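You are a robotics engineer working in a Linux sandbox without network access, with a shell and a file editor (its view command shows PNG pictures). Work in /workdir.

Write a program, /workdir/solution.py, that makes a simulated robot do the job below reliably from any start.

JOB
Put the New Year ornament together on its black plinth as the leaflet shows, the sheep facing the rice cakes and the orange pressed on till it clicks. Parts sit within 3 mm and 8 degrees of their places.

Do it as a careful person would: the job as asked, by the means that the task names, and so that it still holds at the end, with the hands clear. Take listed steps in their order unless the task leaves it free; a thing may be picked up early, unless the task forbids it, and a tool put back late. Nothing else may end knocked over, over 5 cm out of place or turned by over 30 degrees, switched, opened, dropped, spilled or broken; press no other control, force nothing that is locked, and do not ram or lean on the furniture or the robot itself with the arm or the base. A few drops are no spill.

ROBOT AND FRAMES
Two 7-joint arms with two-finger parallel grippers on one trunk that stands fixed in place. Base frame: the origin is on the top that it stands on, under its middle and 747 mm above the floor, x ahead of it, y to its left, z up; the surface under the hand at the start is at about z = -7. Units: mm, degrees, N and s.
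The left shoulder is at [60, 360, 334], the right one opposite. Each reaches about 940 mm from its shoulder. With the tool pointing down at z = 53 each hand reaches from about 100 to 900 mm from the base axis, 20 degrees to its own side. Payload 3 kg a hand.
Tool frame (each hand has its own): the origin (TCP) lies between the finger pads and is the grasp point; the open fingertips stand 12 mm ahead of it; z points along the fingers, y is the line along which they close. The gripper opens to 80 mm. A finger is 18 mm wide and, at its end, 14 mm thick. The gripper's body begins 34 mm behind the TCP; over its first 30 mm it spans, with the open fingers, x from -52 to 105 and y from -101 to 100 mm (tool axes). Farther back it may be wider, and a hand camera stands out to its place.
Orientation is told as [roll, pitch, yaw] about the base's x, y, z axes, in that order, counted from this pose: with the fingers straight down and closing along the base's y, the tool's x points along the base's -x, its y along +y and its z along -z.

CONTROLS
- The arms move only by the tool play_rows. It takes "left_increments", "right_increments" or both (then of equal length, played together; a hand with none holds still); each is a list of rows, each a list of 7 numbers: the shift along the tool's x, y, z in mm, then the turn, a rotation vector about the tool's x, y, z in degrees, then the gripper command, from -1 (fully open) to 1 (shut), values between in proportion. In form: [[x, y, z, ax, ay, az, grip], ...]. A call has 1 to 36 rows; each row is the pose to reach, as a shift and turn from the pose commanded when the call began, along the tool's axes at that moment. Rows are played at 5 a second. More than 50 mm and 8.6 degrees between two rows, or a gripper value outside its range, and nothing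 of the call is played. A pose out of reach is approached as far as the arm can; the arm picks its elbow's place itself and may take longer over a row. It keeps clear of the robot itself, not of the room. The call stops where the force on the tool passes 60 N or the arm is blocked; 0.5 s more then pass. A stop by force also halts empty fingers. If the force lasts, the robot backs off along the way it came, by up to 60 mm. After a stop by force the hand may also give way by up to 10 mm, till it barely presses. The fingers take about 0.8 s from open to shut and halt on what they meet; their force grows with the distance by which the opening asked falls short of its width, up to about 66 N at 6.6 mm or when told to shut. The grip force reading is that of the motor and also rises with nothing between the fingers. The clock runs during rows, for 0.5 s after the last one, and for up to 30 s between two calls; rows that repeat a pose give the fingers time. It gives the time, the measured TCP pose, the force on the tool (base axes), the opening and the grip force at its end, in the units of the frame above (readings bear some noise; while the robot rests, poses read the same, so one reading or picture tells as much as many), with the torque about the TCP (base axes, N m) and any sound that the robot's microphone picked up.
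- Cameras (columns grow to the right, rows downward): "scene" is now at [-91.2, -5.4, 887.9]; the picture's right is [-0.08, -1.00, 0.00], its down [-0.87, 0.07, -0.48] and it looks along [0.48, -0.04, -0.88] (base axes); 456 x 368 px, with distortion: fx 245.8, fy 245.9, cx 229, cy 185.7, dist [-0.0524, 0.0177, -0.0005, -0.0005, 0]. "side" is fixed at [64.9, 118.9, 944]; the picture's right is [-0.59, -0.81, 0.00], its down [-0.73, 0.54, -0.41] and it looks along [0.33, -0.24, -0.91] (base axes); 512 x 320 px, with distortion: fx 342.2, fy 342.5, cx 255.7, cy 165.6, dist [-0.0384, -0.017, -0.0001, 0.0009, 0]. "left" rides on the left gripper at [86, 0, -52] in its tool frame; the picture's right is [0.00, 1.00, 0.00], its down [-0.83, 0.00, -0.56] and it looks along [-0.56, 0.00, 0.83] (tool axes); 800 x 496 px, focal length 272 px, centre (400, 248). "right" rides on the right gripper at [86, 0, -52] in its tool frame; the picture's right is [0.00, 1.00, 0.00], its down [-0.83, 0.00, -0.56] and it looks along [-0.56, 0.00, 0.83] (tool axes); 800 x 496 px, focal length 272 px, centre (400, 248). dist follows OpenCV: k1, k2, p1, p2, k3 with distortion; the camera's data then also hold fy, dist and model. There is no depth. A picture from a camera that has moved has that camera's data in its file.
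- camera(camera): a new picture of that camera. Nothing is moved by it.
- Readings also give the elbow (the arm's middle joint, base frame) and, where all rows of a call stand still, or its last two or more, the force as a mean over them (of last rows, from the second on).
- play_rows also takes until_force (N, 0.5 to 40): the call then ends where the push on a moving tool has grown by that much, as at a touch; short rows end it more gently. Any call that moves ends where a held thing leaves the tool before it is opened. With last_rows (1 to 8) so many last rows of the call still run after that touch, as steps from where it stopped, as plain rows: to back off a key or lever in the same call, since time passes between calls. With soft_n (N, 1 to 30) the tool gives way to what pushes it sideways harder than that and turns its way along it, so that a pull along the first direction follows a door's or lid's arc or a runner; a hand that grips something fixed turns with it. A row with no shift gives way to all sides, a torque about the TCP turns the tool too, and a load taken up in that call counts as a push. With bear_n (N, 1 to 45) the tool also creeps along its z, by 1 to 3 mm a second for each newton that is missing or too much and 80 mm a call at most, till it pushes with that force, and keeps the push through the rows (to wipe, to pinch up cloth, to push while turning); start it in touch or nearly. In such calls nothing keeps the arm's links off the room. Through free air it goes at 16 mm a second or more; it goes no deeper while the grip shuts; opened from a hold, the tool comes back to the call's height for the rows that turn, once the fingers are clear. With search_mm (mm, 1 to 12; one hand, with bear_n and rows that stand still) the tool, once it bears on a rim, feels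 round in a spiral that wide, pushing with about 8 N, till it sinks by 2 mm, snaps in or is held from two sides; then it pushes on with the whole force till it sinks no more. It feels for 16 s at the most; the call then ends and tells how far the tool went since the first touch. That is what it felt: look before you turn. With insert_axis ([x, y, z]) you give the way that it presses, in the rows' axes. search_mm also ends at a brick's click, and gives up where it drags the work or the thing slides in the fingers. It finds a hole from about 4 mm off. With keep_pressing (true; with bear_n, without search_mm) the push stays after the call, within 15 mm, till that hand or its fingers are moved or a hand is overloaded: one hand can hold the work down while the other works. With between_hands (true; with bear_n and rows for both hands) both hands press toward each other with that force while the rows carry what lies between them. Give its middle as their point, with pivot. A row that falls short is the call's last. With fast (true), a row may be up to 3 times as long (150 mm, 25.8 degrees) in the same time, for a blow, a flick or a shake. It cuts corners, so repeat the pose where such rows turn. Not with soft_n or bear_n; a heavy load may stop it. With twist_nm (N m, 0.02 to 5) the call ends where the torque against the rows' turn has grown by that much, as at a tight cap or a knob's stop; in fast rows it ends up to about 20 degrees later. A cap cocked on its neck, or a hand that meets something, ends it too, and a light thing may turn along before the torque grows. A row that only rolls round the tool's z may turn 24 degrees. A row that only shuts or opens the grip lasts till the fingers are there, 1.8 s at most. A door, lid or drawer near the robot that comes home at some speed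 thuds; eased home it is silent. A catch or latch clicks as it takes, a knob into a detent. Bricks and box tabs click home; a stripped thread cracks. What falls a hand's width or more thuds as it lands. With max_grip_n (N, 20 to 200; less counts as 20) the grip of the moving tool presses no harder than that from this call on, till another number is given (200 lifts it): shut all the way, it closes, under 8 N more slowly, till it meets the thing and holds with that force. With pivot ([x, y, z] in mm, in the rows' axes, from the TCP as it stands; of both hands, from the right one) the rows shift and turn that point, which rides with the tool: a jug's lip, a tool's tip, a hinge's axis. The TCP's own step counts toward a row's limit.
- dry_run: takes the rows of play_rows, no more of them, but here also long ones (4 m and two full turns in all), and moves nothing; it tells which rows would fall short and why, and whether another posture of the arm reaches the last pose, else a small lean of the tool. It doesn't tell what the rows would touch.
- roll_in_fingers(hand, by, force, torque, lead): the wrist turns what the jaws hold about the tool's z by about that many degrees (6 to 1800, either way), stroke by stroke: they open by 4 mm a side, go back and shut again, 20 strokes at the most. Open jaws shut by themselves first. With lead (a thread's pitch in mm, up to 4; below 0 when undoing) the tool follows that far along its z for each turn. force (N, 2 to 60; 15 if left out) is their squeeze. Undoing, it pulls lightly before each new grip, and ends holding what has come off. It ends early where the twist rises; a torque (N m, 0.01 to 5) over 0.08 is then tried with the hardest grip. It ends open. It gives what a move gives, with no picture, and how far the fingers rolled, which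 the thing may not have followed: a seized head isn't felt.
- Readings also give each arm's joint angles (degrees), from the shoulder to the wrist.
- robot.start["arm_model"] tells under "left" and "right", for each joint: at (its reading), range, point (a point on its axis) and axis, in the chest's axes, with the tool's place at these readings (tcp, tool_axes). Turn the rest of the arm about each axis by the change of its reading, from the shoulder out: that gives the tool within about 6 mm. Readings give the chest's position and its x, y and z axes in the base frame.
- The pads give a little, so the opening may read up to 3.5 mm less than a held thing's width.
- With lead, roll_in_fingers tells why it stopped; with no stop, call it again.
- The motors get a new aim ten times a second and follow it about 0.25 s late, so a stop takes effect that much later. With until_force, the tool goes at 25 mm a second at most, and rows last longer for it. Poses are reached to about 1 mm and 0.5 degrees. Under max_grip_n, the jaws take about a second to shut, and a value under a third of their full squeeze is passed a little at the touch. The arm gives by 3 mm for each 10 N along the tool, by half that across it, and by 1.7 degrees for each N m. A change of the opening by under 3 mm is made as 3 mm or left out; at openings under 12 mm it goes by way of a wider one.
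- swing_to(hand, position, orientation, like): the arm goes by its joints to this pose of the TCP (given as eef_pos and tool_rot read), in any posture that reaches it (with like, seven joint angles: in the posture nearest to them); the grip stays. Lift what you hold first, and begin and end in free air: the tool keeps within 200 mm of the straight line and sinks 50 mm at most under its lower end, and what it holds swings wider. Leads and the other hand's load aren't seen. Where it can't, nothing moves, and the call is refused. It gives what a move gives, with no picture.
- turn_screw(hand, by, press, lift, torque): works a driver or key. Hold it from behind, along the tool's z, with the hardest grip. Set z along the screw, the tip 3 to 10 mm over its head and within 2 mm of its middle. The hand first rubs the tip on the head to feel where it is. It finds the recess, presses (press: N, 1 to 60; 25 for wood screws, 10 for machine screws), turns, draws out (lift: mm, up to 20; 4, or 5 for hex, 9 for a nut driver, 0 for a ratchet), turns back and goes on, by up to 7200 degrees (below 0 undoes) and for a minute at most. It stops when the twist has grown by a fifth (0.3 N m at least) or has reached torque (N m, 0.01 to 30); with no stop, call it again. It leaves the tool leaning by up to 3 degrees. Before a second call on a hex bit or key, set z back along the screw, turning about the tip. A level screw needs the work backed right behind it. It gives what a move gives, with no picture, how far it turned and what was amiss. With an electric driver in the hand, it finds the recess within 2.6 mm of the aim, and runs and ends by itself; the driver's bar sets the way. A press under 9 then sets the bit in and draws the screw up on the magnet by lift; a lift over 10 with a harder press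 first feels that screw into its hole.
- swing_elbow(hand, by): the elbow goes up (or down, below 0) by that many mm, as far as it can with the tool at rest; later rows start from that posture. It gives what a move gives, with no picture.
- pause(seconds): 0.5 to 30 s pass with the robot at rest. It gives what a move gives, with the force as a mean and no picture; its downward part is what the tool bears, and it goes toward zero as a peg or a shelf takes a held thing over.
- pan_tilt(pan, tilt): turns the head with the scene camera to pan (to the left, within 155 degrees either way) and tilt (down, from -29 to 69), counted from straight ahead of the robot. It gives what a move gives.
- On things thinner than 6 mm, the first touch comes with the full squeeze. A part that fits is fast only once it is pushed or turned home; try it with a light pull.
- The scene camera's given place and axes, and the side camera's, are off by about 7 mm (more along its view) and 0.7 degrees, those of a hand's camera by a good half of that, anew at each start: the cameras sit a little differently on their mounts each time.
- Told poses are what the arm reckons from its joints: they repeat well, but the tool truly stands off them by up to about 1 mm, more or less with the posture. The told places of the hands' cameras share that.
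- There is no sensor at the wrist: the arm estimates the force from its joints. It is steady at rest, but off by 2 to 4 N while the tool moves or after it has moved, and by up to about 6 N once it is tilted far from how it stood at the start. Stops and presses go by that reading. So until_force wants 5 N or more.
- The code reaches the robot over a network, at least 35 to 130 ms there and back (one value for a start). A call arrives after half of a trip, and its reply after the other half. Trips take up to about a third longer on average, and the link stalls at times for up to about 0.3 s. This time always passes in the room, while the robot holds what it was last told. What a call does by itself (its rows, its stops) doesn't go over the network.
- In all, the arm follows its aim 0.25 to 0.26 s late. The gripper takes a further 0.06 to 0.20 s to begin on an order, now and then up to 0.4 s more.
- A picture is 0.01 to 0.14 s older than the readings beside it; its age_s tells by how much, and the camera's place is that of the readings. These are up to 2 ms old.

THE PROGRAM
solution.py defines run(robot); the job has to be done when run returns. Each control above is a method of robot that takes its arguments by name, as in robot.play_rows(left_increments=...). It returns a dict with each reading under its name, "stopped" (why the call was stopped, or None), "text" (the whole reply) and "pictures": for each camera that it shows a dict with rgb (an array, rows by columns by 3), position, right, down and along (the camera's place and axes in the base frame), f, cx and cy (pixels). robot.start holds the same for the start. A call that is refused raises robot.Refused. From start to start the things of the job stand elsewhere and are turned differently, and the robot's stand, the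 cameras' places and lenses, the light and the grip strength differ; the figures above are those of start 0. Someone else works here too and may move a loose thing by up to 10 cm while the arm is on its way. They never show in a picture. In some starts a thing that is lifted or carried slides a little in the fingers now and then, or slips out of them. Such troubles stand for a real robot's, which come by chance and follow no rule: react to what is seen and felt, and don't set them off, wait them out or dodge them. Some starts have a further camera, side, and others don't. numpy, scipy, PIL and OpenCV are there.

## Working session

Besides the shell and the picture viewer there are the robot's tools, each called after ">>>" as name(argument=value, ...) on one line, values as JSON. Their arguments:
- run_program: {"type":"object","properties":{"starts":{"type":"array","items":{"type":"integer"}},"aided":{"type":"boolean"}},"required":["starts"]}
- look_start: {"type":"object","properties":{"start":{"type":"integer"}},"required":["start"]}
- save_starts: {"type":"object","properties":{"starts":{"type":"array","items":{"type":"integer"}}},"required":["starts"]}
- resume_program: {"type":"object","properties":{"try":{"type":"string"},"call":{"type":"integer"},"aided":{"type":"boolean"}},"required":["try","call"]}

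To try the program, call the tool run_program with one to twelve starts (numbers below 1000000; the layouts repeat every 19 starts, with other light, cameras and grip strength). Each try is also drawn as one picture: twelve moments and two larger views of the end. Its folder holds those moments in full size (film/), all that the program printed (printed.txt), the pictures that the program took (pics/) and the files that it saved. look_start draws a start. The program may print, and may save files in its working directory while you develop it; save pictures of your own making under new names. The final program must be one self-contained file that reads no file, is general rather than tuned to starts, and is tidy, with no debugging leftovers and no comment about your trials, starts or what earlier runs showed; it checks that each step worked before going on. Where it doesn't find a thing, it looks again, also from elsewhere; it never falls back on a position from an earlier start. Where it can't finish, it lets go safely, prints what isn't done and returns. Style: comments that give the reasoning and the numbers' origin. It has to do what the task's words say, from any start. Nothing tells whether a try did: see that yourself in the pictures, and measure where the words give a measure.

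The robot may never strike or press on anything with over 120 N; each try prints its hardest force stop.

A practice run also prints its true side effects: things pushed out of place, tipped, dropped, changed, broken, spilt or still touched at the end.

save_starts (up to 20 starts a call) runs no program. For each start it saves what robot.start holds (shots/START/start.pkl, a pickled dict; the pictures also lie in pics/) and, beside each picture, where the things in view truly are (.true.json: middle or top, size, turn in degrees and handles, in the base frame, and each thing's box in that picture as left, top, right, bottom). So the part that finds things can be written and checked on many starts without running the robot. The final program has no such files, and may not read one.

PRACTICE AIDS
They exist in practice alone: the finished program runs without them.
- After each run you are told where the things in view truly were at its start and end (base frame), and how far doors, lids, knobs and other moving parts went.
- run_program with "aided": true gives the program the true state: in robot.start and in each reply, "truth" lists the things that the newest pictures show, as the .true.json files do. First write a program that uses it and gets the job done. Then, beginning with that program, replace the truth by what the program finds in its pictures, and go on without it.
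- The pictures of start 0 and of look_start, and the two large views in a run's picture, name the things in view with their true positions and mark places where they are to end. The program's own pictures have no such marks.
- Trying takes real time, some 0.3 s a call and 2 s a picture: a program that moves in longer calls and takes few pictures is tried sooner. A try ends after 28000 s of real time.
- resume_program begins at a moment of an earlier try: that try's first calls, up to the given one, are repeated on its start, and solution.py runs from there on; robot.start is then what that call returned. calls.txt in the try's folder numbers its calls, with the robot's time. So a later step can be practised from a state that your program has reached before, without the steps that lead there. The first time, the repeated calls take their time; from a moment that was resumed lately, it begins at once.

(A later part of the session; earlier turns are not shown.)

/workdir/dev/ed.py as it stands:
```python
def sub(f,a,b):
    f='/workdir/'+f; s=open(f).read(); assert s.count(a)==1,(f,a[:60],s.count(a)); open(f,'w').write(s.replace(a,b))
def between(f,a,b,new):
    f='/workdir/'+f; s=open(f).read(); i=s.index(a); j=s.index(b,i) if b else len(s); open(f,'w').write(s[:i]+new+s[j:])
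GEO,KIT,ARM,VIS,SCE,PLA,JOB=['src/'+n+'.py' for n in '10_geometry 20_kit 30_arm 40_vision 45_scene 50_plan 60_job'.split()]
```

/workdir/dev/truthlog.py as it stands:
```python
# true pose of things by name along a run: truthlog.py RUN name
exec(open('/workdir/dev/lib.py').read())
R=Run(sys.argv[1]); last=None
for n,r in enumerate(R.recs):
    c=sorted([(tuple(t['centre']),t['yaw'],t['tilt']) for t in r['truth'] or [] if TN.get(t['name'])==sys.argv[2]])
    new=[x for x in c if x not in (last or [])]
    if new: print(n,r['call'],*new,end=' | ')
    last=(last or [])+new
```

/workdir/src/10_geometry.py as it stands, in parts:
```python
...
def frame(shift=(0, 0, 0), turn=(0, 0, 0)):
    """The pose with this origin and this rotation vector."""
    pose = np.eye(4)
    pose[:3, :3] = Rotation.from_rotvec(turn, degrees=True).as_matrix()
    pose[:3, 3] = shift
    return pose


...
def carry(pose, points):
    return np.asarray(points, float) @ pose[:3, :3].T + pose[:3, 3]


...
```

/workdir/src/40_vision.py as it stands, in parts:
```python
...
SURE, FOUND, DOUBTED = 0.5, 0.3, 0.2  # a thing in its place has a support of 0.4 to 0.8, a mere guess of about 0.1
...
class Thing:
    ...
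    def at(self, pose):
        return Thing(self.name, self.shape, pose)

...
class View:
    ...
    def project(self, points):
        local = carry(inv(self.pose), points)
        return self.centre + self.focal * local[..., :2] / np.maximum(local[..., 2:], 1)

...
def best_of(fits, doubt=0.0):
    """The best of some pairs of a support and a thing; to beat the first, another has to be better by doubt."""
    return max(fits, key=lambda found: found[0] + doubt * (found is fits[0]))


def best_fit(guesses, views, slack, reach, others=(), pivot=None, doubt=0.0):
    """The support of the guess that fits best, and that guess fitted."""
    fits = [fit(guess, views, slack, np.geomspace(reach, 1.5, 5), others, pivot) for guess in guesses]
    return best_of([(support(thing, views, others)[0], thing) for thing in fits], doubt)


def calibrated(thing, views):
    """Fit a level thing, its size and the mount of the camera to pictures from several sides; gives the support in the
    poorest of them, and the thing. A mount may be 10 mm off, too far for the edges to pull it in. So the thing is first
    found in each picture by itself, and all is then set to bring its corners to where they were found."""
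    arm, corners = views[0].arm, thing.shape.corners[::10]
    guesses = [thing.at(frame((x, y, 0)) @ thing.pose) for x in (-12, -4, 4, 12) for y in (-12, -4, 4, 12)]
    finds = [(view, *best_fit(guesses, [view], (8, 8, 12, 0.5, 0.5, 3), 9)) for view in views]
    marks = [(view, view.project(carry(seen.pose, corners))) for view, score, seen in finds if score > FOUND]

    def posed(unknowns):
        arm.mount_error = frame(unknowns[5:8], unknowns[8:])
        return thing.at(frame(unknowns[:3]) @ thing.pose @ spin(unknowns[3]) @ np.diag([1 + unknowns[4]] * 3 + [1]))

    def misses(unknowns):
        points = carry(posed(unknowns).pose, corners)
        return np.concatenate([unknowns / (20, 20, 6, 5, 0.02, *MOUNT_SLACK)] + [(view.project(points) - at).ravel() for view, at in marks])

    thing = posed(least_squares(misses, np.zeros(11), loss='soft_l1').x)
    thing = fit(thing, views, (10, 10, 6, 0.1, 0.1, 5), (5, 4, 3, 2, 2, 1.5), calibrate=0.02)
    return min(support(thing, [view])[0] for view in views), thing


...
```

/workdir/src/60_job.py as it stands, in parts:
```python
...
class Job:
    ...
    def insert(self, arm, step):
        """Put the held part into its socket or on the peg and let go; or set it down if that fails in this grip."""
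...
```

```bash
cd /workdir && cat dev/caltest.py; cat dev/lib.py; cat dev/trace.py; cat dev/tr.sh
```

```text
# caltest.py sigma RUN.. : calibrate again from recorded views, with a synthetic mount error
exec(open('/workdir/dev/lib.py').read())
rng=np.random.default_rng(len(sys.argv)); sig=float(sys.argv[1])
for d in sys.argv[2:]:
    R=Run(d)
    for side in SIDE:
        idx=[k for k,r in enumerate(R.recs[:18]) if r['side']==side][:6]
        idx=idx[:2]+[k for k in idx[2:] if abs(unfold(R.recs[k]['pose'])[3])>5]
        if len(idx)<4: continue
        views=[R.view(k) for k in idx]; arm=R.arms[side]; true=arm.mount_error
        if sig:
            e=frame(rng.normal(0,1,3)*(3,3,5)*sig,rng.normal(0,.3*sig,3))
            for v in views: v.told=v.told@true@inv(e)
            true=e
        arm.mount_error=np.eye(4); sc=Scene(); sc.leaflet=R.scene(3).leaflet; t0=time.time()
        s0,p=sc.find('plinth',sc.chart(views[:2],((340,0),(240,340)),4))
        level = frame(p.pose[:3, 3]) @ spin(heading(p.pose)) @ np.diag([sc.scale] * 3 + [1])
        s,p=calibrated(Thing('plinth',Shape(MODELS['plinth']),level),views)
        print(d[4:],side[0],len(idx),'%.2f %.2f'%(s0,s),vec(true)[:3].round(),(vec(arm.mount_error)-vec(true)).round(1),'%.3f %.1f'%(norm(p.pose[:3,0])-R.end['scale'],p.pose[2,3]-R.end['table']),round(time.time()-t0),flush=True)
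import sys,glob,time,pickle; sys.path.insert(0,'/workdir/dev')
for _f in sorted(glob.glob('/workdir/src/*.py')): exec(compile(open(_f).read(),_f,'exec'))
np.set_printoptions(precision=2,suppress=True,linewidth=170)
from types import SimpleNamespace as NS
class FakeArm:
    def __init__(s,side): s.side=side; s.mount_error=np.eye(4); s.held=None
def mkview(l,arm):
    arm.pose,arm.gap=l['pose'],l['gap']; v=View(l['pic'],arm); v.tag=l.get('tag'); return v
vec=lambda M:np.r_[M[:3,3],turn_of(M)]
def oldsets():
    CAL,PL,_=pickle.load(open('/workdir/dev/cal.pkl','rb')); out=[]
    FN={'screen':'goldscreen','bamboo':'bamboodecoration','large cake':'largecake','small cake':'smallcake','orange':'woodenorange','sign':'greetingsign','sheep':'claysheep'}
    for d,cal in CAL:
        log,truth=pickle.load(open(f'/workdir/{d}/log.pkl','rb')); arms={s:FakeArm(s) for s in SIDE}
        for s in SIDE: arms[s].mount_error=cal[s]@frame(turn=(-.5/272*57.3,0,0))
        pl=[p for p in PL if p[0]==d][0]
        things=[('plinth',pl[1])]+[(n,P) for n,f in FN.items() for dd,P,s in pickle.load(open(f'/workdir/dev/fit_{f}.pkl','rb'))[1] if dd==d]
        out.append(NS(d=d,views=[mkview(l,arms[l['side']]) for l in log[1:]],truth=truth,scale=pl[2],table=pl[1][2,3],things=things,arms=arms))
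    return out
def draw(view,things,sc=3,pad=15,full=False,others=()):
    px=np.vstack([view.project(Edges(t,view,1,others,1.5).points) for t in things]+[view.project(things[0].middle)[None]])
    lo=np.clip(px.min(0)-pad,0,(780,480)).astype(int); hi=np.maximum(px.max(0)+pad,lo+10).astype(int)
    if full: lo,hi=np.array([0,0]),np.array([800,496])
    im=view.rgb[lo[1]:hi[1],lo[0]:hi[0]]; im=np.clip(im*min(2,240/np.percentile(im,99)),0,255).astype('u1')
    im=cv2.resize(im,None,fx=sc,fy=sc,interpolation=cv2.INTER_CUBIC)
    for p in (px-lo+.5)*sc-.5: cv2.circle(im,tuple(np.round(p).astype(int).tolist()),0 if sc<5 else 1,(0,255,255),-1)
    return np.ascontiguousarray(im[::-1,::-1])
def sheet(ims,out,width=1600):
    rows=[];cur=[];w=0
    for im in ims:
        if cur and w+im.shape[1]>width: rows.append(cur);cur=[];w=0
        cur.append(im);w+=im.shape[1]
    rows.append(cur); W=max(sum(i.shape[1] for i in r) for r in rows)
    S=np.zeros((sum(max(i.shape[0] for i in r) for r in rows),W,3),'u1');y=0
    for r in rows:
        x=0
        for i in r: S[y:y+i.shape[0],x:x+i.shape[1]]=i;x+=i.shape[1]
        y+=max(i.shape[0] for i in r)
    cv2.imwrite(out,S[...,::-1])
TN={'gold screen':'screen','bamboo decoration':'bamboo','large rice cake':'large cake','small rice cake':'small cake','wooden orange':'orange','greeting sign':'sign','clay sheep':'sheep','ornament plinth':'plinth','ornament leaflet':'leaflet','rice cake board':'sign tray','gold screen board':'screen tray'}
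def truth_of(S):
    import json
    out={}
    for f in glob.glob(f'/workdir/shots/{S}/pics/*.true.json'):
        for t in json.load(open(f))['things']: out[(t['name'],tuple(t['centre']))]=t
    return list(out.values())
def true_scene(truth):
    sc=Scene(); pl=[t for t in truth if t['name']=='ornament plinth'][0]
    sc.table=pl['foot_top_z'][0]; sc.resize(pl['size'][0]/220)
    for t in truth:
        n=TN.get(t['name'])
        if not n: continue
        th=sc.new(n,(0,t['tilt'],0) if n=='orange' else (t['tilt'],0,0))
        P=spin(t['yaw'])@th.pose; P[:2,3]=0; m=carry(P,th.shape.middle) if n!='leaflet' else np.zeros(3)
        P[:2,3]=np.array(t['centre'][:2])-m[:2]; P[2,3]+=t['foot_top_z'][0]-sc.table if n!='leaflet' else 0
        if n=='leaflet': P[2,3]=sc.table
        th.pose=P
        if n=='plinth': sc.plinth=th
        elif n=='leaflet': sc.leaflet=th
        elif 'tray' in n: sc.trays.append(th)
        else: sc.loose.append(th)
    return sc
def scene_of(st):
    sc=Scene(); sc.table=st['table']; sc.resize(st['scale']); T=lambda d:d and Thing(d[0],sc.shapes[d[0]],d[1].copy())
    sc.leaflet,sc.plinth=T(st['leaflet']),T(st['plinth']); sc.trays,sc.loose,pl=[[*map(T,st[k])] for k in ('trays','loose','placed')]; sc.placed=dict(zip(st.get('steps') and [STEPS[k] for k in st['steps']] or STEPS,pl))
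    return sc
class Run:
    def __init__(s,d):
        s.d=d; s.recs,s.end=pickle.load(open(f'/workdir/runs/{d}/views.pkl','rb')); s.arms={k:FakeArm(k) for k in SIDE}
        for k in SIDE: s.arms[k].mount_error=s.end['mounts'][k]
    def view(s,n):
        r=s.recs[n]; v=mkview({**r,'pic':{**r['pic'],'rgb':cv2.imdecode(np.fromfile(f'/workdir/runs/{s.d}/views/{n}.bin','u1'),1)}},s.arms[r['side']]); v.n=n; return v
    def state(s,n): return s.recs[n]['state'] if n<len(s.recs) else s.end
    def scene(s,n): return scene_of(s.state(n))
    def held(s,n,sc,after=True):
        r=s.recs[n]; h=s.state(n+1)['held'][r['side']][0] if after else None
        h=h or r['held']
        return h and Thing(h[0],sc.shapes[h[0]],r['pose']@h[1])


# ================= development tracing (not part of the final program)
import pickle, time, traceback, os
np.set_printoptions(precision=2, suppress=True, linewidth=200)
_log = open('trace.txt', 'w'); _views = []; _truth = [None]; os.makedirs('views', exist_ok=True); _n = [0]; _t0 = time.process_time(); _depth = [0]
def _p(*a): print('%4d %4.0f' % (_n[0], time.process_time() - _t0), '  ' * _depth[0], *a, file=_log, flush=True)
def _vec(M): return np.r_[M[:3, 3], turn_of(M)]
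def _show(x):
    if isinstance(x, Thing): return '%s%s' % (x.name, _vec(x.pose).round(1))
    if isinstance(x, Arm): return x.side
    if isinstance(x, View): return 'view%d' % x.n
    if isinstance(x, Pick): return 'Pick(%s %s grip%s w%.1f)' % (x.arm.side, x.joints.round(), unfold(x.grip.pose).round(1), x.grip.width)
    if isinstance(x, Step): return x.name
    if isinstance(x, np.ndarray): return str((unfold(x) if x.shape == (4, 4) else x).round(1))
    if isinstance(x, (list, tuple)): return '[%d]' % len(x) if len(x) > 5 else '(' + ', '.join(map(_show, x)) + ')'
    if isinstance(x, (float, np.floating)): return '%.2f' % x
    return str(x)[:60] if not isinstance(x, Map) else 'map'
def _wrap(cls, name, enter=False, after=None):
    f = getattr(cls, name, None)
    if f is None: return
    def g(self, *a, **k):
        if enter: _p('>', name, *map(_show, a))
        _depth[0] += enter
        try: r = f(self, *a, **k)
        except Trouble as e:
            _p('!', name, e); raise
        finally: _depth[0] -= enter
        if not enter or r is not None or after: _p('<' if enter else '=', name, *([] if enter else map(_show, a[:2])), '->', _show(r), after(self, *a) if after else '')
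        return r
    setattr(cls, name, g)
class _Robot:
    def __init__(s, r): s.r = r; s.start = r.start; s.Refused = r.Refused
    def __getattr__(s, name):
        def g(**k):
            o = getattr(s.r, name)(**k); _n[0] += 1
            if name == 'camera': _truth[0] = o.get('truth')
            opts = {a: b for a, b in k.items() if 'increments' not in a and a != 'insert_axis'}
            if name == 'play_rows':
                side = 'left' if 'left_increments' in k else 'right'; rows = k[side + '_increments']
                extra = [l for l in o['text'].split('\n') if l and not l.startswith(('time_s', 'left_', 'right_', 'chest', 'head', 'left joints', 'right joints', 'stopped', 'stops so'))]
                if opts or o['stopped'] or len(rows) <= 2 and not np.any(np.round(rows[-1][:6], 3)) or extra:
                    _p('play', side[0], len(rows), np.round(rows[-1], 1), opts, '| pos', o[side + '_eef_pos'], 'F', o[side + '_force'], 'gap', o[side + '_finger_gap'], o[side + '_grip_force'], '|', (o['stopped'] or '').split('): ')[-1][:45], extra or '')
            elif name == 'dry_run' and 'every row' not in o['text']: _p('dry', o['text'][:200])
            return o
        return g
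_init = View.__init__
_play = Arm.play
def _pl(self, poses, **o):
    r = _play(self, poses, **o); w, t = apart(self.pose, poses[-1])
    if not o and (w > 3 or t > 2): _p('MISS', self.side, _vec(inv(poses[-1]) @ self.pose).round(1), self.joints)
    return r
Arm.play = _pl
def _vinit(self, picture, arm):
    _init(self, picture, arm); self.n = len(_views)
    _views.append(dict(side=arm.side, pose=arm.pose.copy(), gap=arm.gap, call=_n[0], held=arm.held and (arm.held.name, arm.held.pose), state=_state(), truth=_truth[0], joints=arm.joints, pic={**picture, 'rgb': None}))
    open('views/%d.bin' % self.n, 'wb').write(cv2.imencode('.png', picture['rgb'])[1].tobytes())
View.__init__ = _vinit
_job = [None]
def _state():
    j = _job[0]; sc = j.scene; d = lambda t: t and (t.name, t.pose.copy())
    return dict(table=sc.table, scale=sc.scale, leaflet=d(sc.leaflet), plinth=d(sc.plinth), trays=[*map(d, sc.trays)], loose=[*map(d, sc.loose)],
                placed=[*map(d, sc.placed.values())], steps=[STEPS.index(k) for k in sc.placed], mounts={a.side: a.mount_error.copy() for a in j.arms}, busy=j.busy and j.busy.side,
                held={a.side: (d(a.held), a.opening) for a in j.arms})
_jinit = Job.__init__
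def _ji(self, robot): _jinit(self, robot); _job[0] = self
Job.__init__ = _ji
_wrap(Job, 'survey', True, lambda j: 'scale %.3f table %.1f ' % (j.scene.scale, j.scene.table) + ' '.join(_show(t) for t in j.scene.others()))
_wrap(Job, 'calibrate', True, lambda j, arm, v: _vec(arm.mount_error))
for _name in 'do', 'take', 'insert', 'search_table', 'look_round', 'press', 'press_from_above', 'put_down', 'lower', 'inspect', 'verify', 'aim', 'finish': _wrap(Job, _name, True)
_wrap(Job, 'recheck'); _wrap(Job, 'bring'); _wrap(Job, 'misfit'); _wrap(Job, 'look_at')
_wrap(Job, 'watch_held', after=lambda j, arm, *a: arm.held and unfold(inv(arm.held.pose)))
_wrap(Job, 'watch_plinth', after=lambda j, *a: _show(j.scene.plinth))
_wrap(Scene, 'find'); _wrap(Job, 'fetch'); _wrap(Job, 'way_to'); _wrap(Arm, 'feel')
_settle = Scene.pin_down
def _st(self, thing, views, others, *a, **k):
    r = _settle(self, thing, views, others, *a, **k)
    if sys._getframe(1).f_code.co_name in ('take', 'insert', 'find_missing', 'seated'): _p('settle', thing.name, _show(views), '%.2f' % r[0], _vec(inv(thing.pose) @ r[1].pose))
    return r
import sys
Scene.pin_down = _st
_bf = best_fit
def best_fit(guesses, views, *a, **k):
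    r = _bf(guesses, views, *a, **k); who = sys._getframe(1).f_code.co_name
    if who in ('sits', 'verify', 'fitted'):
        g = guesses[0].pose; ref = views[0].tool if who == 'fitted' else g
        _p('  fit', who, r[1].name, len(guesses), '%.2f' % r[0], _vec(inv(ref) @ r[1].pose @ inv(ref @ views[0].arm.taken if who == 'fitted' else g) @ ref).round(1))
    return r
_run = run
def run(robot):
    try: (globals().get('dev_run') or _run)(_Robot(robot))
    except Exception: _p(traceback.format_exc()); print(traceback.format_exc()[-600:])
    finally: pickle.dump((_views, _job[0] and _state()), open('views.pkl', 'wb'))
#!/bin/bash
# tr.sh RUN 'from-regex' N [skip] : compact trace
grep -v "fit fitted\|look_at\|= way_to.*-> (\|= feel\|recheck.*-> () \|= fetch.*True\|< aim\|> aim\|watch_plinth\|> verify\|fit sits\|= misfit" /workdir/runs/$1/trace.txt | sed -n "/$2/,\$p" | sed -E "s/hand would fall short: row [0-9, ]+/ /; s/hand out of reach, approached as far as the arm can: row [0-9, ]+/ OOR /; s/the force on the tool changed by as much as w/TOUCH/; s/\{'until_force': ([0-9.]+)\}/uf\1/; s/ +/ /g; s/\. / /g; s/-0 /0 /g; s/; another posture.*//" | cut -c1-${W:-200} | tail -n +${4:-1} | head -$3
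```

```bash
cd /workdir && sed -n 250,272p src/60_job.py; cat src/45_scene.py src/20_kit.py
```

```text
    def verify(self, step, views):
        """Make sure that a part sits in its place, looking from other sides while that is in doubt.
        If it doesn't, it counts as loose again: on its socket's rim, or somewhere yet to be found."""
        scene, views, errors = self.scene, list(views), [self.misfit(step, view) for view in views]
        if sits(step, errors):
            return
        for view in filter(None, map(self.front_view, (0, 60, -60))):
            self.recheck([view])
            views.append(view)
            errors.append(self.misfit(step, view))
            if sits(step, errors):
                return
        part = scene.placed.pop(step)
        guesses = [part.at(part.pose @ frame((0, 0, height), turn)) for height in np.arange(0, step.depth + 4, 6)
                   for turn in ((0, 0, 0), (15, 0, 0), (-15, 0, 0), (0, 15, 0), (0, -15, 0))]
        score, seen = best_fit(guesses, views[-3:], (4, 4, 4, 8, 8, 12), 8, scene.others())
        if score > FOUND:
            scene.loose.append(seen)
        raise Trouble(f'the {step.name} does not sit in its place')

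    # ---- handling

    def fetch(self, part, goals, depth, askew=False):


# ---------------------------------------------------------------- what is where

WHOLE_TABLE = (370, 0), (290, 640)  # middle and half size of the part of the table that the arms work on


def turned(name, pose):
    """The poses that look like this one."""
    return np.array([pose @ spin(a) for a in (range(0, 360, 15) if name in ROUND else [0])])


def likelihood(found):
    """For comparing fits: parts mostly stand upright, so another rest has to fit a little better."""
    score, thing = found
    return score + 0.03 * (thing.pose[2, 2] > 0.95)


class Scene:
    """The table and the things on it, as last seen."""

    def __init__(self):
        self.table = -5.0  # the middle of its range, until it is measured
        self.leaflet = self.plinth = None
        self.trays, self.loose = [], []
        self.placed = {}  # the part of each step that is done
        self.resize(0.965)

    def resize(self, scale):
        self.scale = scale
        self.shapes = {name: Shape(model, 1 if name in ('leaflet', 'easel') else scale) for name, model in MODELS.items()}

    def new(self, name, turn=(0, 0, 0), floor=0.0):
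        """A thing turned like that, with its lowest point that far over the table."""
        shape, pose = self.shapes[name], frame(turn=turn)
        return Thing(name, shape, raised(pose, self.table + floor - carry(pose, shape.corners)[:, 2].min()))

    def others(self, *things):
        return [t for t in (self.plinth, *self.trays, *self.loose, *self.placed.values()) if t and t not in things]

    def seat(self, step):
        return self.plinth.pose @ frame(np.multiply(step.seat, self.scale))

    def goals(self, step):
        """The poses in which a part may be let go at its seat, each with a cost."""
        seat = self.seat(step)
        goals = [(0, pose) for pose in turned(step.name, seat)]
        if step.name == 'sheep':
            # The bamboo behind it is in the way of an upright hand. Tipped forward on its front edge by up
            # to 14 degrees, the sheep's base still fits its shallow socket, and falls back into it.
            edge = frame((0, -10.7 * self.scale, 0))
            goals += [(1 + tip / 10, seat @ frame((0, 0.5, 0)) @ edge @ frame(turn=(tip, 0, 0)) @ inv(edge)) for tip in (8, 11, 14)]
        return goals

    def lifted(self, tool, part):
        """Where the hand goes with a part that it has just gripped: out of any rack or socket, or off the peg."""
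        on_peg = norm(carry(inv(self.plinth.pose), part.middle)[:2] - np.multiply((0, -12), self.scale)) < 10
        return raised(tool, 65 if on_peg else 30)

    def missing(self):
        """The names of the parts whose places aren't known."""
        wanted = collections.Counter(step.name for step in STEPS)
        return list((wanted - collections.Counter(part.name for part in self.others())).elements())

    def move_plinth(self, pose):
        for part in self.placed.values():
            part.pose = pose @ inv(self.plinth.pose) @ part.pose
        self.plinth.pose = pose

    def grounded(self, thing):
        """The thing let down on to the table or, if it is a part, on to what is under most of its middle."""
        eye = np.array((*thing.middle[:2], self.table + 1000))
        rays = np.array(list(itertools.product((-9, 0, 9), (-9, 0, 9), [-1000])), float)
        bases = [t for t in self.others() if t not in self.loose] if thing.name in RESTS else []
        drop = np.percentile(np.min([base.cast(eye, rays)[0] for base in bases] + [np.ones(9)], 0), 75)
        return thing.at(raised(thing.pose, eye[2] - 1000 * drop - thing.bottom))

    def settle(self, thing, views, others, off=6.0):
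        """Fit a resting thing that is up to off mm out; gives its support and the thing."""
        views = sorted((v for v in views if v.shows(v.project(thing.middle), -thing.shape.radius)),
                       key=lambda v: norm(v.pose[:3, 3] - thing.middle))[:4]
        if not views:
            return 0, thing
        axis = thing.pose[:3, 2]
        rolls = thing.name in ('bamboo', *ROUND) and abs(axis[2]) < 0.3
        tilt = 0.3 if abs(axis[2]) > 0.99 else 4
        pivot, roll = frame(thing.middle) @ spin(np.degrees(np.arctan2(axis[1], axis[0]))), 30 if rolls else tilt
        if thing.name in RACKS and axis[2] > 0.99:  # a board may lean in its rack
            pivot, roll = thing.pose, 2
        slack = off, off, 0.6, roll, tilt, 12 * min(1, 50 / thing.shape.radius)
        reach = np.clip(off * views[0].focal / norm(views[0].pose[:3, 3] - thing.middle), 3, 14)
        return best_fit([thing], views, slack, reach, others, pivot)

    def pin_down(self, thing, views, others, off=6.0):
        """Like settle. But an edge may be taken for its neighbour, so a poor fit is begun again from all round."""
        fits = [self.settle(thing, views, others, min(off, 4))]
        if fits[0][0] < SURE:
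            fits += [self.settle(thing.at(frame(carry(spin(a), (off, 0, 0))) @ thing.pose), views, others, 0.75 * off)
                     for a in range(0, 360, 60)]
        return best_of(fits, CHANCE)

    def best_twin(self, thing, views, others):
        """Like settle, for the best of the poses that the thing may have been mistaken for and its own."""
        poses = [thing.pose @ twin for twin in [np.eye(4), *TWINS.get(thing.name, [])]]
        return max((self.settle(thing.at(pose), views, others, 3) for pose in poses), key=likelihood)

    def chart(self, views, area=WHOLE_TABLE, step=3.0, blind=()):
        """A map of that part of the table, leaving out the leaflet, which has pictures of all the parts."""
        return Map(views, (*area[0], self.table), np.array(area[1]), step, [t for t in (self.leaflet, *blind) if t])

    def find(self, name, chart, yaws=(-180, 180), floor=0.0):
        """The likeliest place on the chart for one more thing of that name, lying any way, and its support."""
        others, finds = [o for o in self.others() if not o.name == name == 'plinth'], []
        taken = [o.middle for o in others if (o.name in RESTS) == (name in RESTS)]
        solids = [self.plinth] if name in RESTS else []
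        for turn in RESTS.get(name, [(0, 0, 0)]):
            thing = self.new(name, turn, floor)
            step = min(30, np.degrees(1.5 * chart.step / np.abs(thing.shape.corners[:, :2]).max()))
            turns = np.zeros(1) if name in ROUND and turn[1] % 180 == 0 else np.arange(*yaws, step)
            guesses = [t for t in map(self.grounded, chart.search(thing, turns, 14))
                       if all(norm(t.middle - middle) > 18 for middle in taken) and all(t.distance(o) > -7 for o in solids)]
            fits = [self.settle(t, chart.views, others, 2 * chart.step) for t in guesses[:5 if finds else 10]]
            if fits:
                best = best_of(fits)[1]
                best = self.pin_down(self.grounded(best), chart.views, others, 1.5 * chart.step)[1]
                finds.append(self.best_twin(best, chart.views, others))
                if finds[-1][0] > SURE and name not in ROUND:  # those look much the same either way up
                    break
        return max(finds, key=likelihood, default=(0, None))

    def find_tray(self, chart):
        """Add a tray, turned so that its rack fits, with the screen or the sign that stands in that rack."""
        score, tray = self.find('tray', chart, (0, 180))
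        if score < DOUBTED:
            return
        # It is only 20 mm longer than wide, so a quarter turn about any of its corners fits two of its sides as well.
        across = best_of([self.settle(tray.at(tray.pose @ frame((x, y, 0), (0, 0, 90))), chart.views, self.others(), 5)
                          for x in (-10, 0, 10) for y in (-10, 0, 10)])[1]
        options = []
        for name, tray, turn in itertools.product(RACKS, (tray, across), (0, 180)):
            if all(other.name != name + ' tray' for other in self.trays):
                whole = Thing(name + ' tray', self.shapes[name + ' tray'], tray.pose @ spin(turn))
                whole = self.settle(whole, chart.views, self.others(), 4)[1]
                score, part = self.settle(self.racked(whole), chart.views, self.others() + [whole], 2)
                options.append((score + 2 * support(whole, chart.views, self.others() + [part])[0], whole, part))
        _, whole, part = best_of(options)
        self.trays.append(self.grounded(self.pin_down(self.grounded(whole), chart.views, self.others() + [part], 3)[1]))

    def racked(self, tray):
        name = tray.name.split()[0]
        return Thing(name, self.shapes[name], tray.pose @ frame(np.multiply(RACKS[name], self.scale)))

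    def find_missing(self, views, area=WHOLE_TABLE):
        """Look in the pictures for whatever has no known place. The plinth's colours are much like the
        parts', so it comes last."""
        chart = self.chart(views, area, blind=[self.plinth, *self.placed.values()])
        for _ in range(2 - len(self.trays)):
            self.find_tray(chart)
        for name in self.missing():
            for score, part in self.candidates(name, chart):
                if score > FOUND:
                    self.loose.append(part)
                    break

    def candidates(self, name, chart):
        """Places for a part with their supports: in its rack, anywhere on the chart, and close by or on the plinth."""
        for tray in self.trays:
            if tray.name == name + ' tray':
                yield self.pin_down(self.racked(tray), chart.views, self.others(), 2)
        yield self.find(name, chart, floor=FLOOR / 2)
        chart = self.chart(chart.views, (self.plinth.middle[:2], (190, 190)))
        score, part = best_of([self.find(name, chart, floor=floor) for floor in (0, SLAB, STAND)])
        yield score - 0.08, part


# ---------------------------------------------------------------- the kit
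# Sizes are those of the kit at full size, measured in pictures from many sides; all its parts share one
# scale, which is measured at each start. A model stands on z = 0 with its front to -y, as in the leaflet.

def cane(x, y, height):
    """A bamboo cane and its slanted cut, which faces the front."""
    stem, cut = lathe([(5.2, 30), (5.2, height)], (x, y), 12), lathe([(4.2, height - 1), (4.2, height + 0.1)], (x, y), 12)
    for points in stem[12:], cut:
        points[:, 2] += 1.28 * (points[:, 1] - y)
    return [('green', stem), ('cream', cut)]


def cake(radius, height):
    profile = [(radius - 4, 0), (radius, 5), (radius, height - 8), (radius - 3.5, height - 2.6), (radius * 0.44, height)]
    return [('white', lathe(profile, sides=32)), ('dark', lathe([(4.2, -0.05), (4.2, height + 0.05)], sides=16))]


def board(half, height):
    """A board 6 mm thick, chamfered at its foot."""
    return np.vstack([box(half, 3, (1.8, height)), box(half - 1.8, 1.2, (0, 1.8))])


def disc(profile, at):
    """A lathed piece whose axis runs from front to back."""
    return lathe(profile, sides=16)[:, [0, 2, 1]] + at


def painted(paint, pieces):
    return [(paint, piece) for piece in pieces]


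SLAB, STAND, PEG = 20, 52, 104  # heights of the plinth's top, of its offering stand and of the peg
FLOOR = 6  # and of a tray's floor
MODELS = {
    'plinth': [('black', box(108.7, 64, (0, SLAB))),
               *painted('red', walls((0, 54), (50.3, 3.3), 4.15, (SLAB, 31.8))),
               *painted('red', ring((-83, 26), 16.25, 19.75, (SLAB, 29)) + ring((83, 26), 16.25, 19.75, (SLAB, 29))),
               *painted('red', walls((-78, -40), (14.2, 3.3), 4.15, (SLAB, 31.8))),
               *painted('red', walls((78, -40), (16.3, 11.3), 3.15, (SLAB, 26.8))),
               *[(paint, box(half, (-12 - half, -12 + half), z)) for paint, half, z in (
                   ('wood', 24, (SLAB, 48.4)), ('wood', 39.2, (48.4, STAND - 0.1)), ('red', 35.85, (50, STAND)),
                   ('white', 31.1, (50, STAND + 0.1)))],
               ('wood', lathe([(3.95, STAND), (3.95, PEG - 1.5), (2.9, PEG)], (0, -12), 16))],
    'screen': [('black', board(50, 114.9)), ('gloss', box(50, 3, (114.9, 115))), ('gold', box(47.2, 3.05, (3, 112))),
               ('red', disc([(16.2, -3.1), (16.2, 3.1)], (0, 0, 90.5)))],
    'bamboo': [('wood', lathe([(16, 0), (16, 34)])), ('pine', lathe([(15.2, 34), (15.6, 36), (9, 41)])),
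               *[('dark', lathe([(16.2, z - 0.6), (16.2, z + 0.6)])) for z in (14.5, 26.5)],
               *cane(0, 6, 73.8), *cane(-5.2, -3, 59.9), *cane(5.2, -3, 59.9)],
    'large cake': cake(28, 23),
    'small cake': cake(22, 19),
    'orange': [('orange', lathe([(10, 0), (15, 6), (15, 16.2), (7.7, 24)])),
               ('pine', lathe([(3, 23), (3, 24.5)], sides=12)), ('hole', lathe([(4.1, -0.05), (4.1, 1)], sides=12))],
    'sign': [('wood', board(14, 64))],
    'sheep': [('black', box(15.7, 10.7, (0, 8))), ('white', lump((1.2, 0, 20.7), (16.7, 11.3, 11.1), 0.49)),
              ('wood', lump((-16.4, 0, 31.8), (8.2, 7.2, 7.9), 0.6)), ('red', lump((1.3, 0, 25.1), (3.7, 10.6, 6.9), 0.13)),
              *[('gold', disc([(4.2, -1.5), (5.2, 0), (4.2, 1.5)], (-12, y, 35.2))) for y in (-8.5, 8.5)]],
    'tray': painted('grey', [box(86, 96, (0, FLOOR)), *walls((0, 0), (86, 96), 4, (0, 11))]),
    # The leaflet is an A3 sheet on an easel, of the same size with any kit.
    'leaflet': [('paper', np.array([[x, y, z] for x in (-210, 210) for y, z in ((-96, 5), (-94, 5), (52, 263), (54, 263))]))],
    'easel': [('paper', np.array([[x, y, z] for x in (-210, 210) for y, z in ((-98, 0), (-98, 7), (50, 266), (56, 266), (96, 0))]))]}
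RACKS = {'screen': (20, 65, FLOOR), 'sign': (40, 50, FLOOR)}  # where on their trays these two stand
RACK_DEPTH = 18
for part, half in ('screen', 51), ('sign', 15):
    MODELS[part + ' tray'] = MODELS['tray'] + painted('grey', walls(RACKS[part][:2], (half, 3.8), 4.3, (FLOOR, FLOOR + RACK_DEPTH)))

# The ways that a loose part can lie, as rotation vectors; the first is upright.
ON_SIDE = [(0, 90, 0), (0, -90, 0), (90, 0, 0), (-90, 0, 0)]
RESTS = {'screen': [(0, 0, 0), (90, 0, 0)], 'sign': [(0, 0, 0), (90, 0, 0)],
         'large cake': [(0, tilt, 0) for tilt in (0, 90, 180)], 'small cake': [(0, tilt, 0) for tilt in (0, 90, 180)],
         'orange': [(0, tilt, 0) for tilt in (0, 50, 90, 137, 180)],  # the flats of its profile
         'bamboo': [(0, 0, 0), *ON_SIDE],
         'sheep': [(0, 0, 0), *ON_SIDE, (0, 165, 0)]}
ROUND = ('large cake', 'small cake', 'orange')
# Poses that a part may be mistaken for: a bamboo's three canes look much alike, and so do a round part's two ends.
TWINS = {'bamboo': [spin(a) for a in range(30, 360, 30)],
         **{name: [frame((0, 0, 2 * waist), (180, 0, 0))] for name, waist in zip(ROUND, (11, 9, 11.6))}}

# The leaflet's steps: the part, its seat on the plinth, and how far over the seat its socket or the peg begins.
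Step = collections.namedtuple('Step', 'name seat depth')
STEPS = [Step('screen', (0, 54, SLAB), 12), Step('bamboo', (-83, 26, SLAB), 9), Step('bamboo', (83, 26, SLAB), 9),
         Step('large cake', (0, -12, STAND), PEG - STAND), Step('small cake', (0, -12, 75), PEG - 75),
         Step('orange', (0, -12, 94), PEG - 94), Step('sign', (-78, -40, SLAB), 12), Step('sheep', (78, -40, SLAB), 7)]

# Where a part may be pinched: a point between the pads, the yaws of the hand (0 closes from front to back),
# and a cost for a hold that is less sure. The pads always meet a part squarely, or they would squeeze it out.
PINCHES = {'screen': [((0, 0, 88), (0, 180), 0), ((0, 0, 98), (0, 180), 0.6)],
           'sign': [((0, 0, 53), (0, 180), 0), ((0, 0, 53), (90, 270), 0.5)],
           # Its three canes lie still between the pads only with two against one; else they may roll.
           'bamboo': [((0, 0, 52), (60, 120, 240, 300), 0), ((0, 0, 52), (0, 180), 1), ((0, 0, 52), range(30, 360, 60), 1.3),
                      ((0, 0, 24), range(0, 360, 15), 0.1)],
           'large cake': [((0, 0, 11), [0], 0)], 'small cake': [((0, 0, 9), [0], 0)], 'orange': [((0, 0, 12), [0], 0)],
           'sheep': [((2, 0, 23), (0, 180), 0), ((0, 0, 27), (90, 270), 0.5)]}
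```

```bash
cd /workdir && export OMP_NUM_THREADS=1 OPENBLAS_NUM_THREADS=1 && python3 - <<'E'
import sys; sys.path.insert(0,'/workdir/dev')
from ed import *
sub(VIS,'''    arm, corners = views[0].arm, thing.shape.corners[::10]
    guesses = [thing.at(frame((x, y, 0)) @ thing.pose) for x in (-12, -4, 4, 12) for y in (-12, -4, 4, 12)]
    finds = [(view, *best_fit(guesses, [view], (8, 8, 12, 0.5, 0.5, 3), 9)) for view in views]
    marks = [(view, view.project(carry(seen.pose, corners))) for view, score, seen in finds if score > FOUND]
''','''    arm, corners, marks = views[0].arm, thing.shape.corners[::10], []
    for view in views:
        score, seen = 0, thing
        for z in 0, -11, 11:
            guesses = [thing.at(frame((x, y, z)) @ thing.pose) for x in (-12, -4, 4, 12) for y in (-12, -4, 4, 12)]
            if score < SURE:
                score, seen = best_of([(score, seen), best_fit(guesses, [view], (8, 8, 12, 0.5, 0.5, 3), 9)])
        if score > FOUND:
            marks.append((view, view.project(carry(seen.pose, corners))))
''')
E
(timeout 560 python3 dev/caltest.py 1.5 019_start16 019_start21 019_start24 019_start25 019_start27 019_start28 019_start29 > /tmp/c1.txt 2>&1 &) ; timeout 560 python3 dev/caltest.py 1.5 020_start26 020_start30 020_start31 020_start32 020_start33 020_start34 020_start36 020_start37 020_start38 020_start39 020_start40 > /tmp/c2.txt 2>&1; cat /tmp/c1.txt /tmp/c2.txt
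```

```text
start16 l 5 0.22 0.66 [ -4.   1. -12.] [ 0.2  0.6 -1.   0.  -0.1 -0.1] -0.001 1.0 30
start16 r 5 0.30 0.50 [ 2.  1. -3.] [-0.3  0.7 -0.   0.1  0.1 -0.1] -0.003 1.2 27
start21 l 6 0.42 0.46 [-0. 11.  6.] [-0.2 -1.2 -0.2 -0.2  0.1 -0. ] 0.003 -0.9 31
start21 r 5 0.41 0.40 [-2.  7. -3.] [-0.  -0.1  0.1 -0.   0.  -0. ] -0.000 -0.0 22
start24 l 6 0.27 0.04 [-0. -2.  6.] [ 0.   1.  -3.6  0.2 -0.1 -0. ] -0.004 5.0 36
start25 l 6 0.27 0.62 [  2.  -5. -14.] [ 0.2 -0.3  1.3 -0.  -0.  -0. ] -0.004 -0.5 33
start25 r 6 0.51 0.60 [0. 2. 1.] [-0.   0.6 -0.8  0.1  0.  -0. ] 0.001 0.6 20
start27 l 6 0.27 0.02 [-1. -3. -7.] [ 0.3 -0.2  4.  -0.  -0.  -0. ] -0.002 -3.2 39
start27 r 4 0.35 0.62 [-5. -5. -2.] [-0.2  0.2  1.1  0.   0.   0. ] -0.002 -0.4 15
start28 l 6 0.37 0.58 [-4. -2.  7.] [-0.1  0.8 -0.7  0.1  0.  -0. ] 0.000 0.6 20
start28 r 6 0.45 0.55 [  1.   2. -11.] [-0.1 -0.6  0.  -0.1  0.   0. ] 0.001 -0.5 21
start29 l 6 0.40 0.58 [-4. -1.  0.] [-0.  -0.4 -0.1 -0.1  0.   0. ] 0.002 -0.3 23
start29 r 5 0.47 0.59 [-7. -3. -8.] [ 0.3  0.5  0.2  0.1 -0.1  0. ] -0.003 0.5 18
start26 l 6 0.36 0.02 [  8. -14.   7.] [ 0.1  1.9 -5.   0.3 -0.1 -0. ] -0.004 7.1 42
start30 l 6 0.47 0.51 [ 8.  0. -4.] [ 0.1  0.1  0.1  0.  -0.   0. ] -0.001 0.1 22
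start30 r 6 0.45 0.63 [-1.  3.  5.] [ 0.1 -0.  -0.4 -0.  -0.   0. ] 0.002 -0.0 21
start31 l 6 0.22 0.43 [ 8. -1. 10.] [-0.1  0.3 -0.3  0.   0.  -0. ] 0.000 0.2 28
start31 r 6 0.43 0.53 [ 1.  7. -7.] [-0.  -0.6  0.1 -0.1  0.  -0. ] 0.001 -0.4 21
start32 l 6 0.47 0.61 [ 5.  1. -3.] [-0.1 -0.4  0.2 -0.   0.  -0. ] 0.000 -0.4 20
start32 r 6 0.43 0.60 [ 4. -1. -9.] [-0.   0.2 -0.5  0.   0.   0. ] 0.002 0.2 22
start33 l 6 0.31 0.57 [-3.  3.  2.] [ 0.1  0.8 -0.5  0.1 -0.   0. ] -0.000 0.8 24
start33 r 6 0.31 0.56 [ 2.  6. -0.] [-0.2 -1.   1.  -0.1  0.  -0.1] -0.001 -1.0 28
start34 l 6 0.36 0.49 [3. 4. 3.] [ 0.1 -0.6  0.8 -0.1 -0.   0. ] -0.002 -0.6 38
start34 r 6 0.41 0.49 [-3.  3. -5.] [ 0.1  0.4 -0.6  0.1 -0.   0. ] 0.001 0.4 25
start36 l 6 0.46 0.65 [  3. -12.  -7.] [ 0.1  0.1  0.5  0.  -0.  -0. ] -0.002 -0.0 28
start36 r 5 0.47 0.54 [ 8. -1. -6.] [-0.3 -0.4  0.2 -0.1  0.1 -0.1] 0.002 -0.5 25
start37 l 6 0.44 0.60 [-3. -0.  3.] [-0.1 -0.6  0.5 -0.1  0.  -0. ] -0.000 -0.7 21
start37 r 5 0.57 0.53 [ 4. -2. -8.] [ 0.8 -3.7  0.9 -0.3 -0.4 -0.2] -0.001 -0.9 18
start38 l 6 0.45 0.55 [7. 1. 9.] [-0.1 -0.  -0.1  0.   0.  -0. ] 0.001 -0.1 22
start38 r 6 0.36 0.48 [-6. -2. -1.] [ 0.2  0.4  0.2  0.1 -0.   0. ] -0.002 0.4 26
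start39 l 5 0.32 0.41 [-7. -1. -7.] [ 0.5  0.4  0.1  0.1 -0.1  0.1] -0.001 0.3 23
start39 r 6 0.31 0.60 [ 1. -3.  6.] [ 0.  -0.2 -0.  -0.  -0.  -0. ] 0.001 -0.2 40
start40 l 6 0.53 0.57 [ 5. -4. -5.] [ 0.   2.1 -0.9  0.3 -0.  -0. ] -0.003 2.1 21
start40 r 5 0.27 0.53 [-5. -2. 19.] [ 1.   1.6 -3.5  0.2  0.1  0. ] 0.001 2.9 30
```

```bash
cd /workdir && for r in 019_start24 019_start27 020_start26; do grep -m3 "calibrate" runs/$r/trace.txt | cut -c1-160; done; W=170 dev/tr.sh 020_start34 '< survey' 40
```

```text
  14    1    > calibrate left (view0, view1)
  31   11      ! calibrate the plinth is not where it was first seen
  38   11    > calibrate left (view6, view7)
  14    1    > calibrate left (view0, view1)
  31   13      ! calibrate the plinth is not where it was first seen
  38   13    > calibrate left (view6, view7)
  14    1    > calibrate left (view0, view1)
  31   12      ! calibrate the plinth is not where it was first seen
  38   12    > calibrate left (view6, view7)
 81 47 < survey -> None scale 0.991 table -1.4 plinth[273.8 43.8 -1.4 0 0 -2.6] sign tray[352.4 250 -0.8 -0.1 -0.3 -0.8] screen tray[ 349.6 -250.4 -0.1 -0.3 -0.5 -0.8] sc
 81 47 > do screen
 85 48 > take screen[ 370.1 -190.6 4.2 -0.2 0.3 179.1] Pick(right [ 29 -30 0 137 0 73 -150.] grip[ 0 0 87.2 0 0 0 0 ] w5.9)
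 88 48 settle screen (view19) 0.70 [-0.36 -0.4 0.03 -0.06 0.01 0.14]
 90 48 settle screen (view19, view20) 0.70 [-0.33 -0.55 -0.03 -0.1 0.02 0.13]
 92 48 play r 9 [-0.2 -0.2 25.1 0 -0.1 -0.3 0.6] uf8.0 | pos [370.8, -190.0, 91.3] F [-0.4, 0.9, 1.3] gap 18.5 0.2 | 
 93 48 play r 2 [ 0 0 0 0 0 0 1.] {} | pos [370.8, -190.0, 91.4] F [0.2, 1.3, 1.6] gap 5.9 53.0 | 
 95 48 = watch_held right view21 -> 0.68 [-0.38 0.21 87.2 -0.13 -0.15 0.09 0 ]
 95 48 > insert right screen
 100 49 = watch_held right view22 -> 0.56 [-0.36 0.37 87.42 -0.19 -0.02 0.03 0 ]
 101 49 = bring right ((0, [276.2 97.3 18.4 177.4 0 0 0 ])) -> [276.2 97.3 18.4 177.4 0 0 0 ] 
 102 49 = watch_held right view23 -> 0.56 [-0.19 0.28 87.32 -0.06 -0.14 0.28 0 ]
 103 49 play r 5 [-1.7 1.1 17.7 -0.1 0.4 -0.1 1 ] uf8.0 | pos [277.0, 97.4, 124.1] F [1.0, 2.5, 2.1] gap 5.9 53.3 | 
 104 50 = watch_held right view24 -> 0.45 [-0.37 0.21 87.26 -0.12 -0.13 -0.03 0 ]
 104 50 > lower right [276.4 97.5 18.3 177.4 0 0 0 ] 11.89
 108 50 play r 8 [-0.5 -0.2 15.8 -0.1 0.1 0 1 ] uf8.0 | pos [276.0, 97.9, 105.4] F [-0.6, 0.6, 4.5] gap 5.9 53.2 | 
 108 50 < lower -> True 
 109 50 play r 2 [ 0 0 0 0 0 0 0.6] {} | pos [275.9, 97.9, 105.4] F [0.2, 1.4, 1.4] gap 16.9 0.0 | 
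 116 51 > do bamboo
 120 53 > take bamboo[ 456.7 -259.4 -1.2 0 -0.2 -81.6] Pick(right [ 42 -30 -30 137 0 73 -141.] grip[ 0.6 -1.9 56.4 -120 13 -7.5 0 ] w19.2)
 124 53 settle bamboo (view28) 0.62 [ 0.26 0.63 -0.07 -0.15 0.03 1.08]
 126 53 settle bamboo (view28, view29) 0.59 [ 0.11 0.69 -0.17 -0.19 0.07 1.11]
 128 54 play r 9 [-0.3 0.1 24.9 0 0.1 0.4 0.2] uf8.0 | pos [456.0, -260.6, 54.6] F [0.6, 1.0, 1.4] gap 31.5 0.0 | 
 129 54 play r 2 [ 0 0 0 0 0 0 1.] {} | pos [455.3, -260.9, 55.5] F [-0.7, 0.7, 2.7] gap 18.0 52.6 | 
 131 55 = watch_held right view30 -> 0.69 [ 0.54 -1.79 56.81 -120.28 13.26 -7.71 0 ]
 131 55 > insert right bamboo
 135 55 = watch_held right view31 -> 0.71 [ 0.85 -1.34 56.37 -119.96 13.15 -7.67 0 ]
 136 55 = bring right ((0, [192.5 73.6 18.6 177.4 0 0 0 ])) -> [192.5 73.6 18.6 177.4 0 0 0 ] 
 137 56 = watch_held right view32 -> 0.69 [ 0.46 -1.43 56.61 -120.1 13.11 -7.64 0 ]
 138 56 play r 5 [-3.7 0.8 19.4 -0.4 -0.3 -0.3 1 ] uf8.0 | pos [194.8, 72.9, 89.7] F [-0.8, -1.1, 2.0] gap 18.0 53.3 | 
 139 57 = watch_held right view33 -> 0.68 [ 0.82 -1.32 56.54 -119.99 13.24 -7.9 0 ]
 139 57 > lower right [193 74.1 18.8 177.5 0 0 0 ] 8.92
 143 57 play r 7 [-4.4 0.1 12.4 -0.4 -0.2 -0.1 1 ] uf8.0 | pos [194.0, 72.8, 75.4] F [-0.3, 0.5, 1.9] gap 18.0 53.2 | TOUCH 
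 143 57 < lower -> True 
 144 57 play r 2 [ 0 0 0 0 0 0 0.3] {} | pos [194.1, 72.8, 75.3] F [0.1, 0.4, 1.7] gap 29.0 0.1 | 
 146 59 > do bamboo
 151 59 > take bamboo[ 464.7 285.1 -0.2 0.3 0.3 -152.8] Pick(right [ 61 -30 0 137 0 73 -86.] grip[ -0.4 -2.3 58.3 -60 13 7.5 0 ] w19.1)
 155 59 settle bamboo (view36) 0.52 [-0.75 0.06 -0.11 -0.03 -0.13 3.14]
 157 60 settle bamboo (view36, view37) 0.52 [-0.83 0.04 -0.28 -0.05 -0.21 2.96]
 159 61 play r 9 [-0.1 0.4 25.3 -0.4 0 0.2 0.2] uf8.0 | pos [464.7, 287.3, 56.1] F [-0.1, 1.4, 2.0] gap 31.9 0.0 | 
```

```bash
cd /workdir && export OMP_NUM_THREADS=1 OPENBLAS_NUM_THREADS=1 && cat dev/surveytest.py; grep "< survey" runs/020_start34/trace.txt | cut -c1-900; python3 dev/truthlog.py 020_start34 'gold screen' | head -5;  python3 dev/truthlog.py 020_start34 'gold screen board' | head; sed -n '/< calibrate/,/< survey/p' runs/020_start34/trace.txt | grep "find\|settle" | cut -c1-170
```

```text
# surveytest.py RUN.. : find the trays again from the recorded survey
exec(open('/workdir/dev/lib.py').read())
for d in sys.argv[1:]:
    R=Run(d); n=[k for k,r in enumerate(R.recs) if r['state']['trays']][0]; sc=R.scene(n); was=sc.trays; sc.trays,sc.loose=[],[]
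    idx=[k for k in range(n) if 200<R.recs[k]['pose'][2,3]<260 and abs(unfold(R.recs[k]['pose'])[3])<3]
    views=[R.view(k) for k in idx]; t0=time.time(); chart=sc.chart(views,blind=[sc.plinth])
    for _ in range(2): sc.find_tray(chart)
    sc.loose=[next(sc.candidates(nm,chart))[1] for nm in RACKS]
    print(d,len(idx),[(t.name[:4],t.pose[:2,3].round(),round(heading(t.pose)),round(float(support(t,views,sc.others(t))[0]),2),[np.round(apart(t.pose,o.pose)) for o in was if o.name==t.name]) for t in sc.trays],[round(float(support(t,views,sc.others(t))[0]),2) for t in sc.loose],round(time.time()-t0),flush=True)
  81   47  < survey -> None scale 0.991 table -1.4 plinth[273.8  43.8  -1.4   0.    0.   -2.6] sign tray[352.4 250.   -0.8  -0.1  -0.3  -0.8] screen tray[ 349.6 -250.4   -0.1   -0.3   -0.5   -0.8] screen[ 370.1 -190.6    4.2   -0.2    0.3  179.1] bamboo[ 456.7 -259.4   -1.2    0.    -0.2  -81.6] bamboo[ 464.7  285.1   -0.2    0.3    0.3 -152.8] large cake[391.4 204.7   5.1   0.1   0.1  -2.3] small cake[ 304.2 -303.5    4.    -0.     0.     7. ] orange[ 245.2  309.3   -0.7    0.2    0.  -171.3] sign[392.8 298.8   5.4   0.5  -0.2  -1.2] sheep[ 233.2 -180.9   -2.2   -0.1    0.4  -63. ]
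  53   16      = find plinth map -> (0.38, plinth[274.9  40.7  -4.1  -0.3  -0.2  -2.2]) 
  81   22    = find tray map -> (0.69, tray[352.4 250.1  -2.6  -0.3   0.1 179.2]) 
  81   28    = find tray map -> (0.52, tray[ 349.5 -250.5   -2.5   -0.2   -0.3   -0.7]) 
  81   34    = find screen map -> (0.58, screen[ 370.1 -190.6    4.2   -0.2    0.3  179.1]) 
  81   38    = find bamboo map -> (0.61, bamboo[ 456.7 -259.4   -1.2    0.    -0.2  -81.6]) 
  81   40    = find bamboo map -> (0.59, bamboo[ 464.7  285.1   -0.2    0.3    0.3 -152.8]) 
  81   42    = find large cake map -> (0.85, large cake[391.4 204.7   5.1   0.1   0.1  -2.3]) 
  81   44    = find small cake map -> (0.79, small cake[ 304.2 -303.5    4.    -0.     0.     7. ]) 
  81   46    = find orange map -> (0.70, orange[ 245.2  309.3   -0.7    0.2    0.  -171.3]) 
  81   47    = find sheep map -> (0.57, sheep[ 233.2 -180.9   -2.2   -0.1    0.4  -63. ]) 
```

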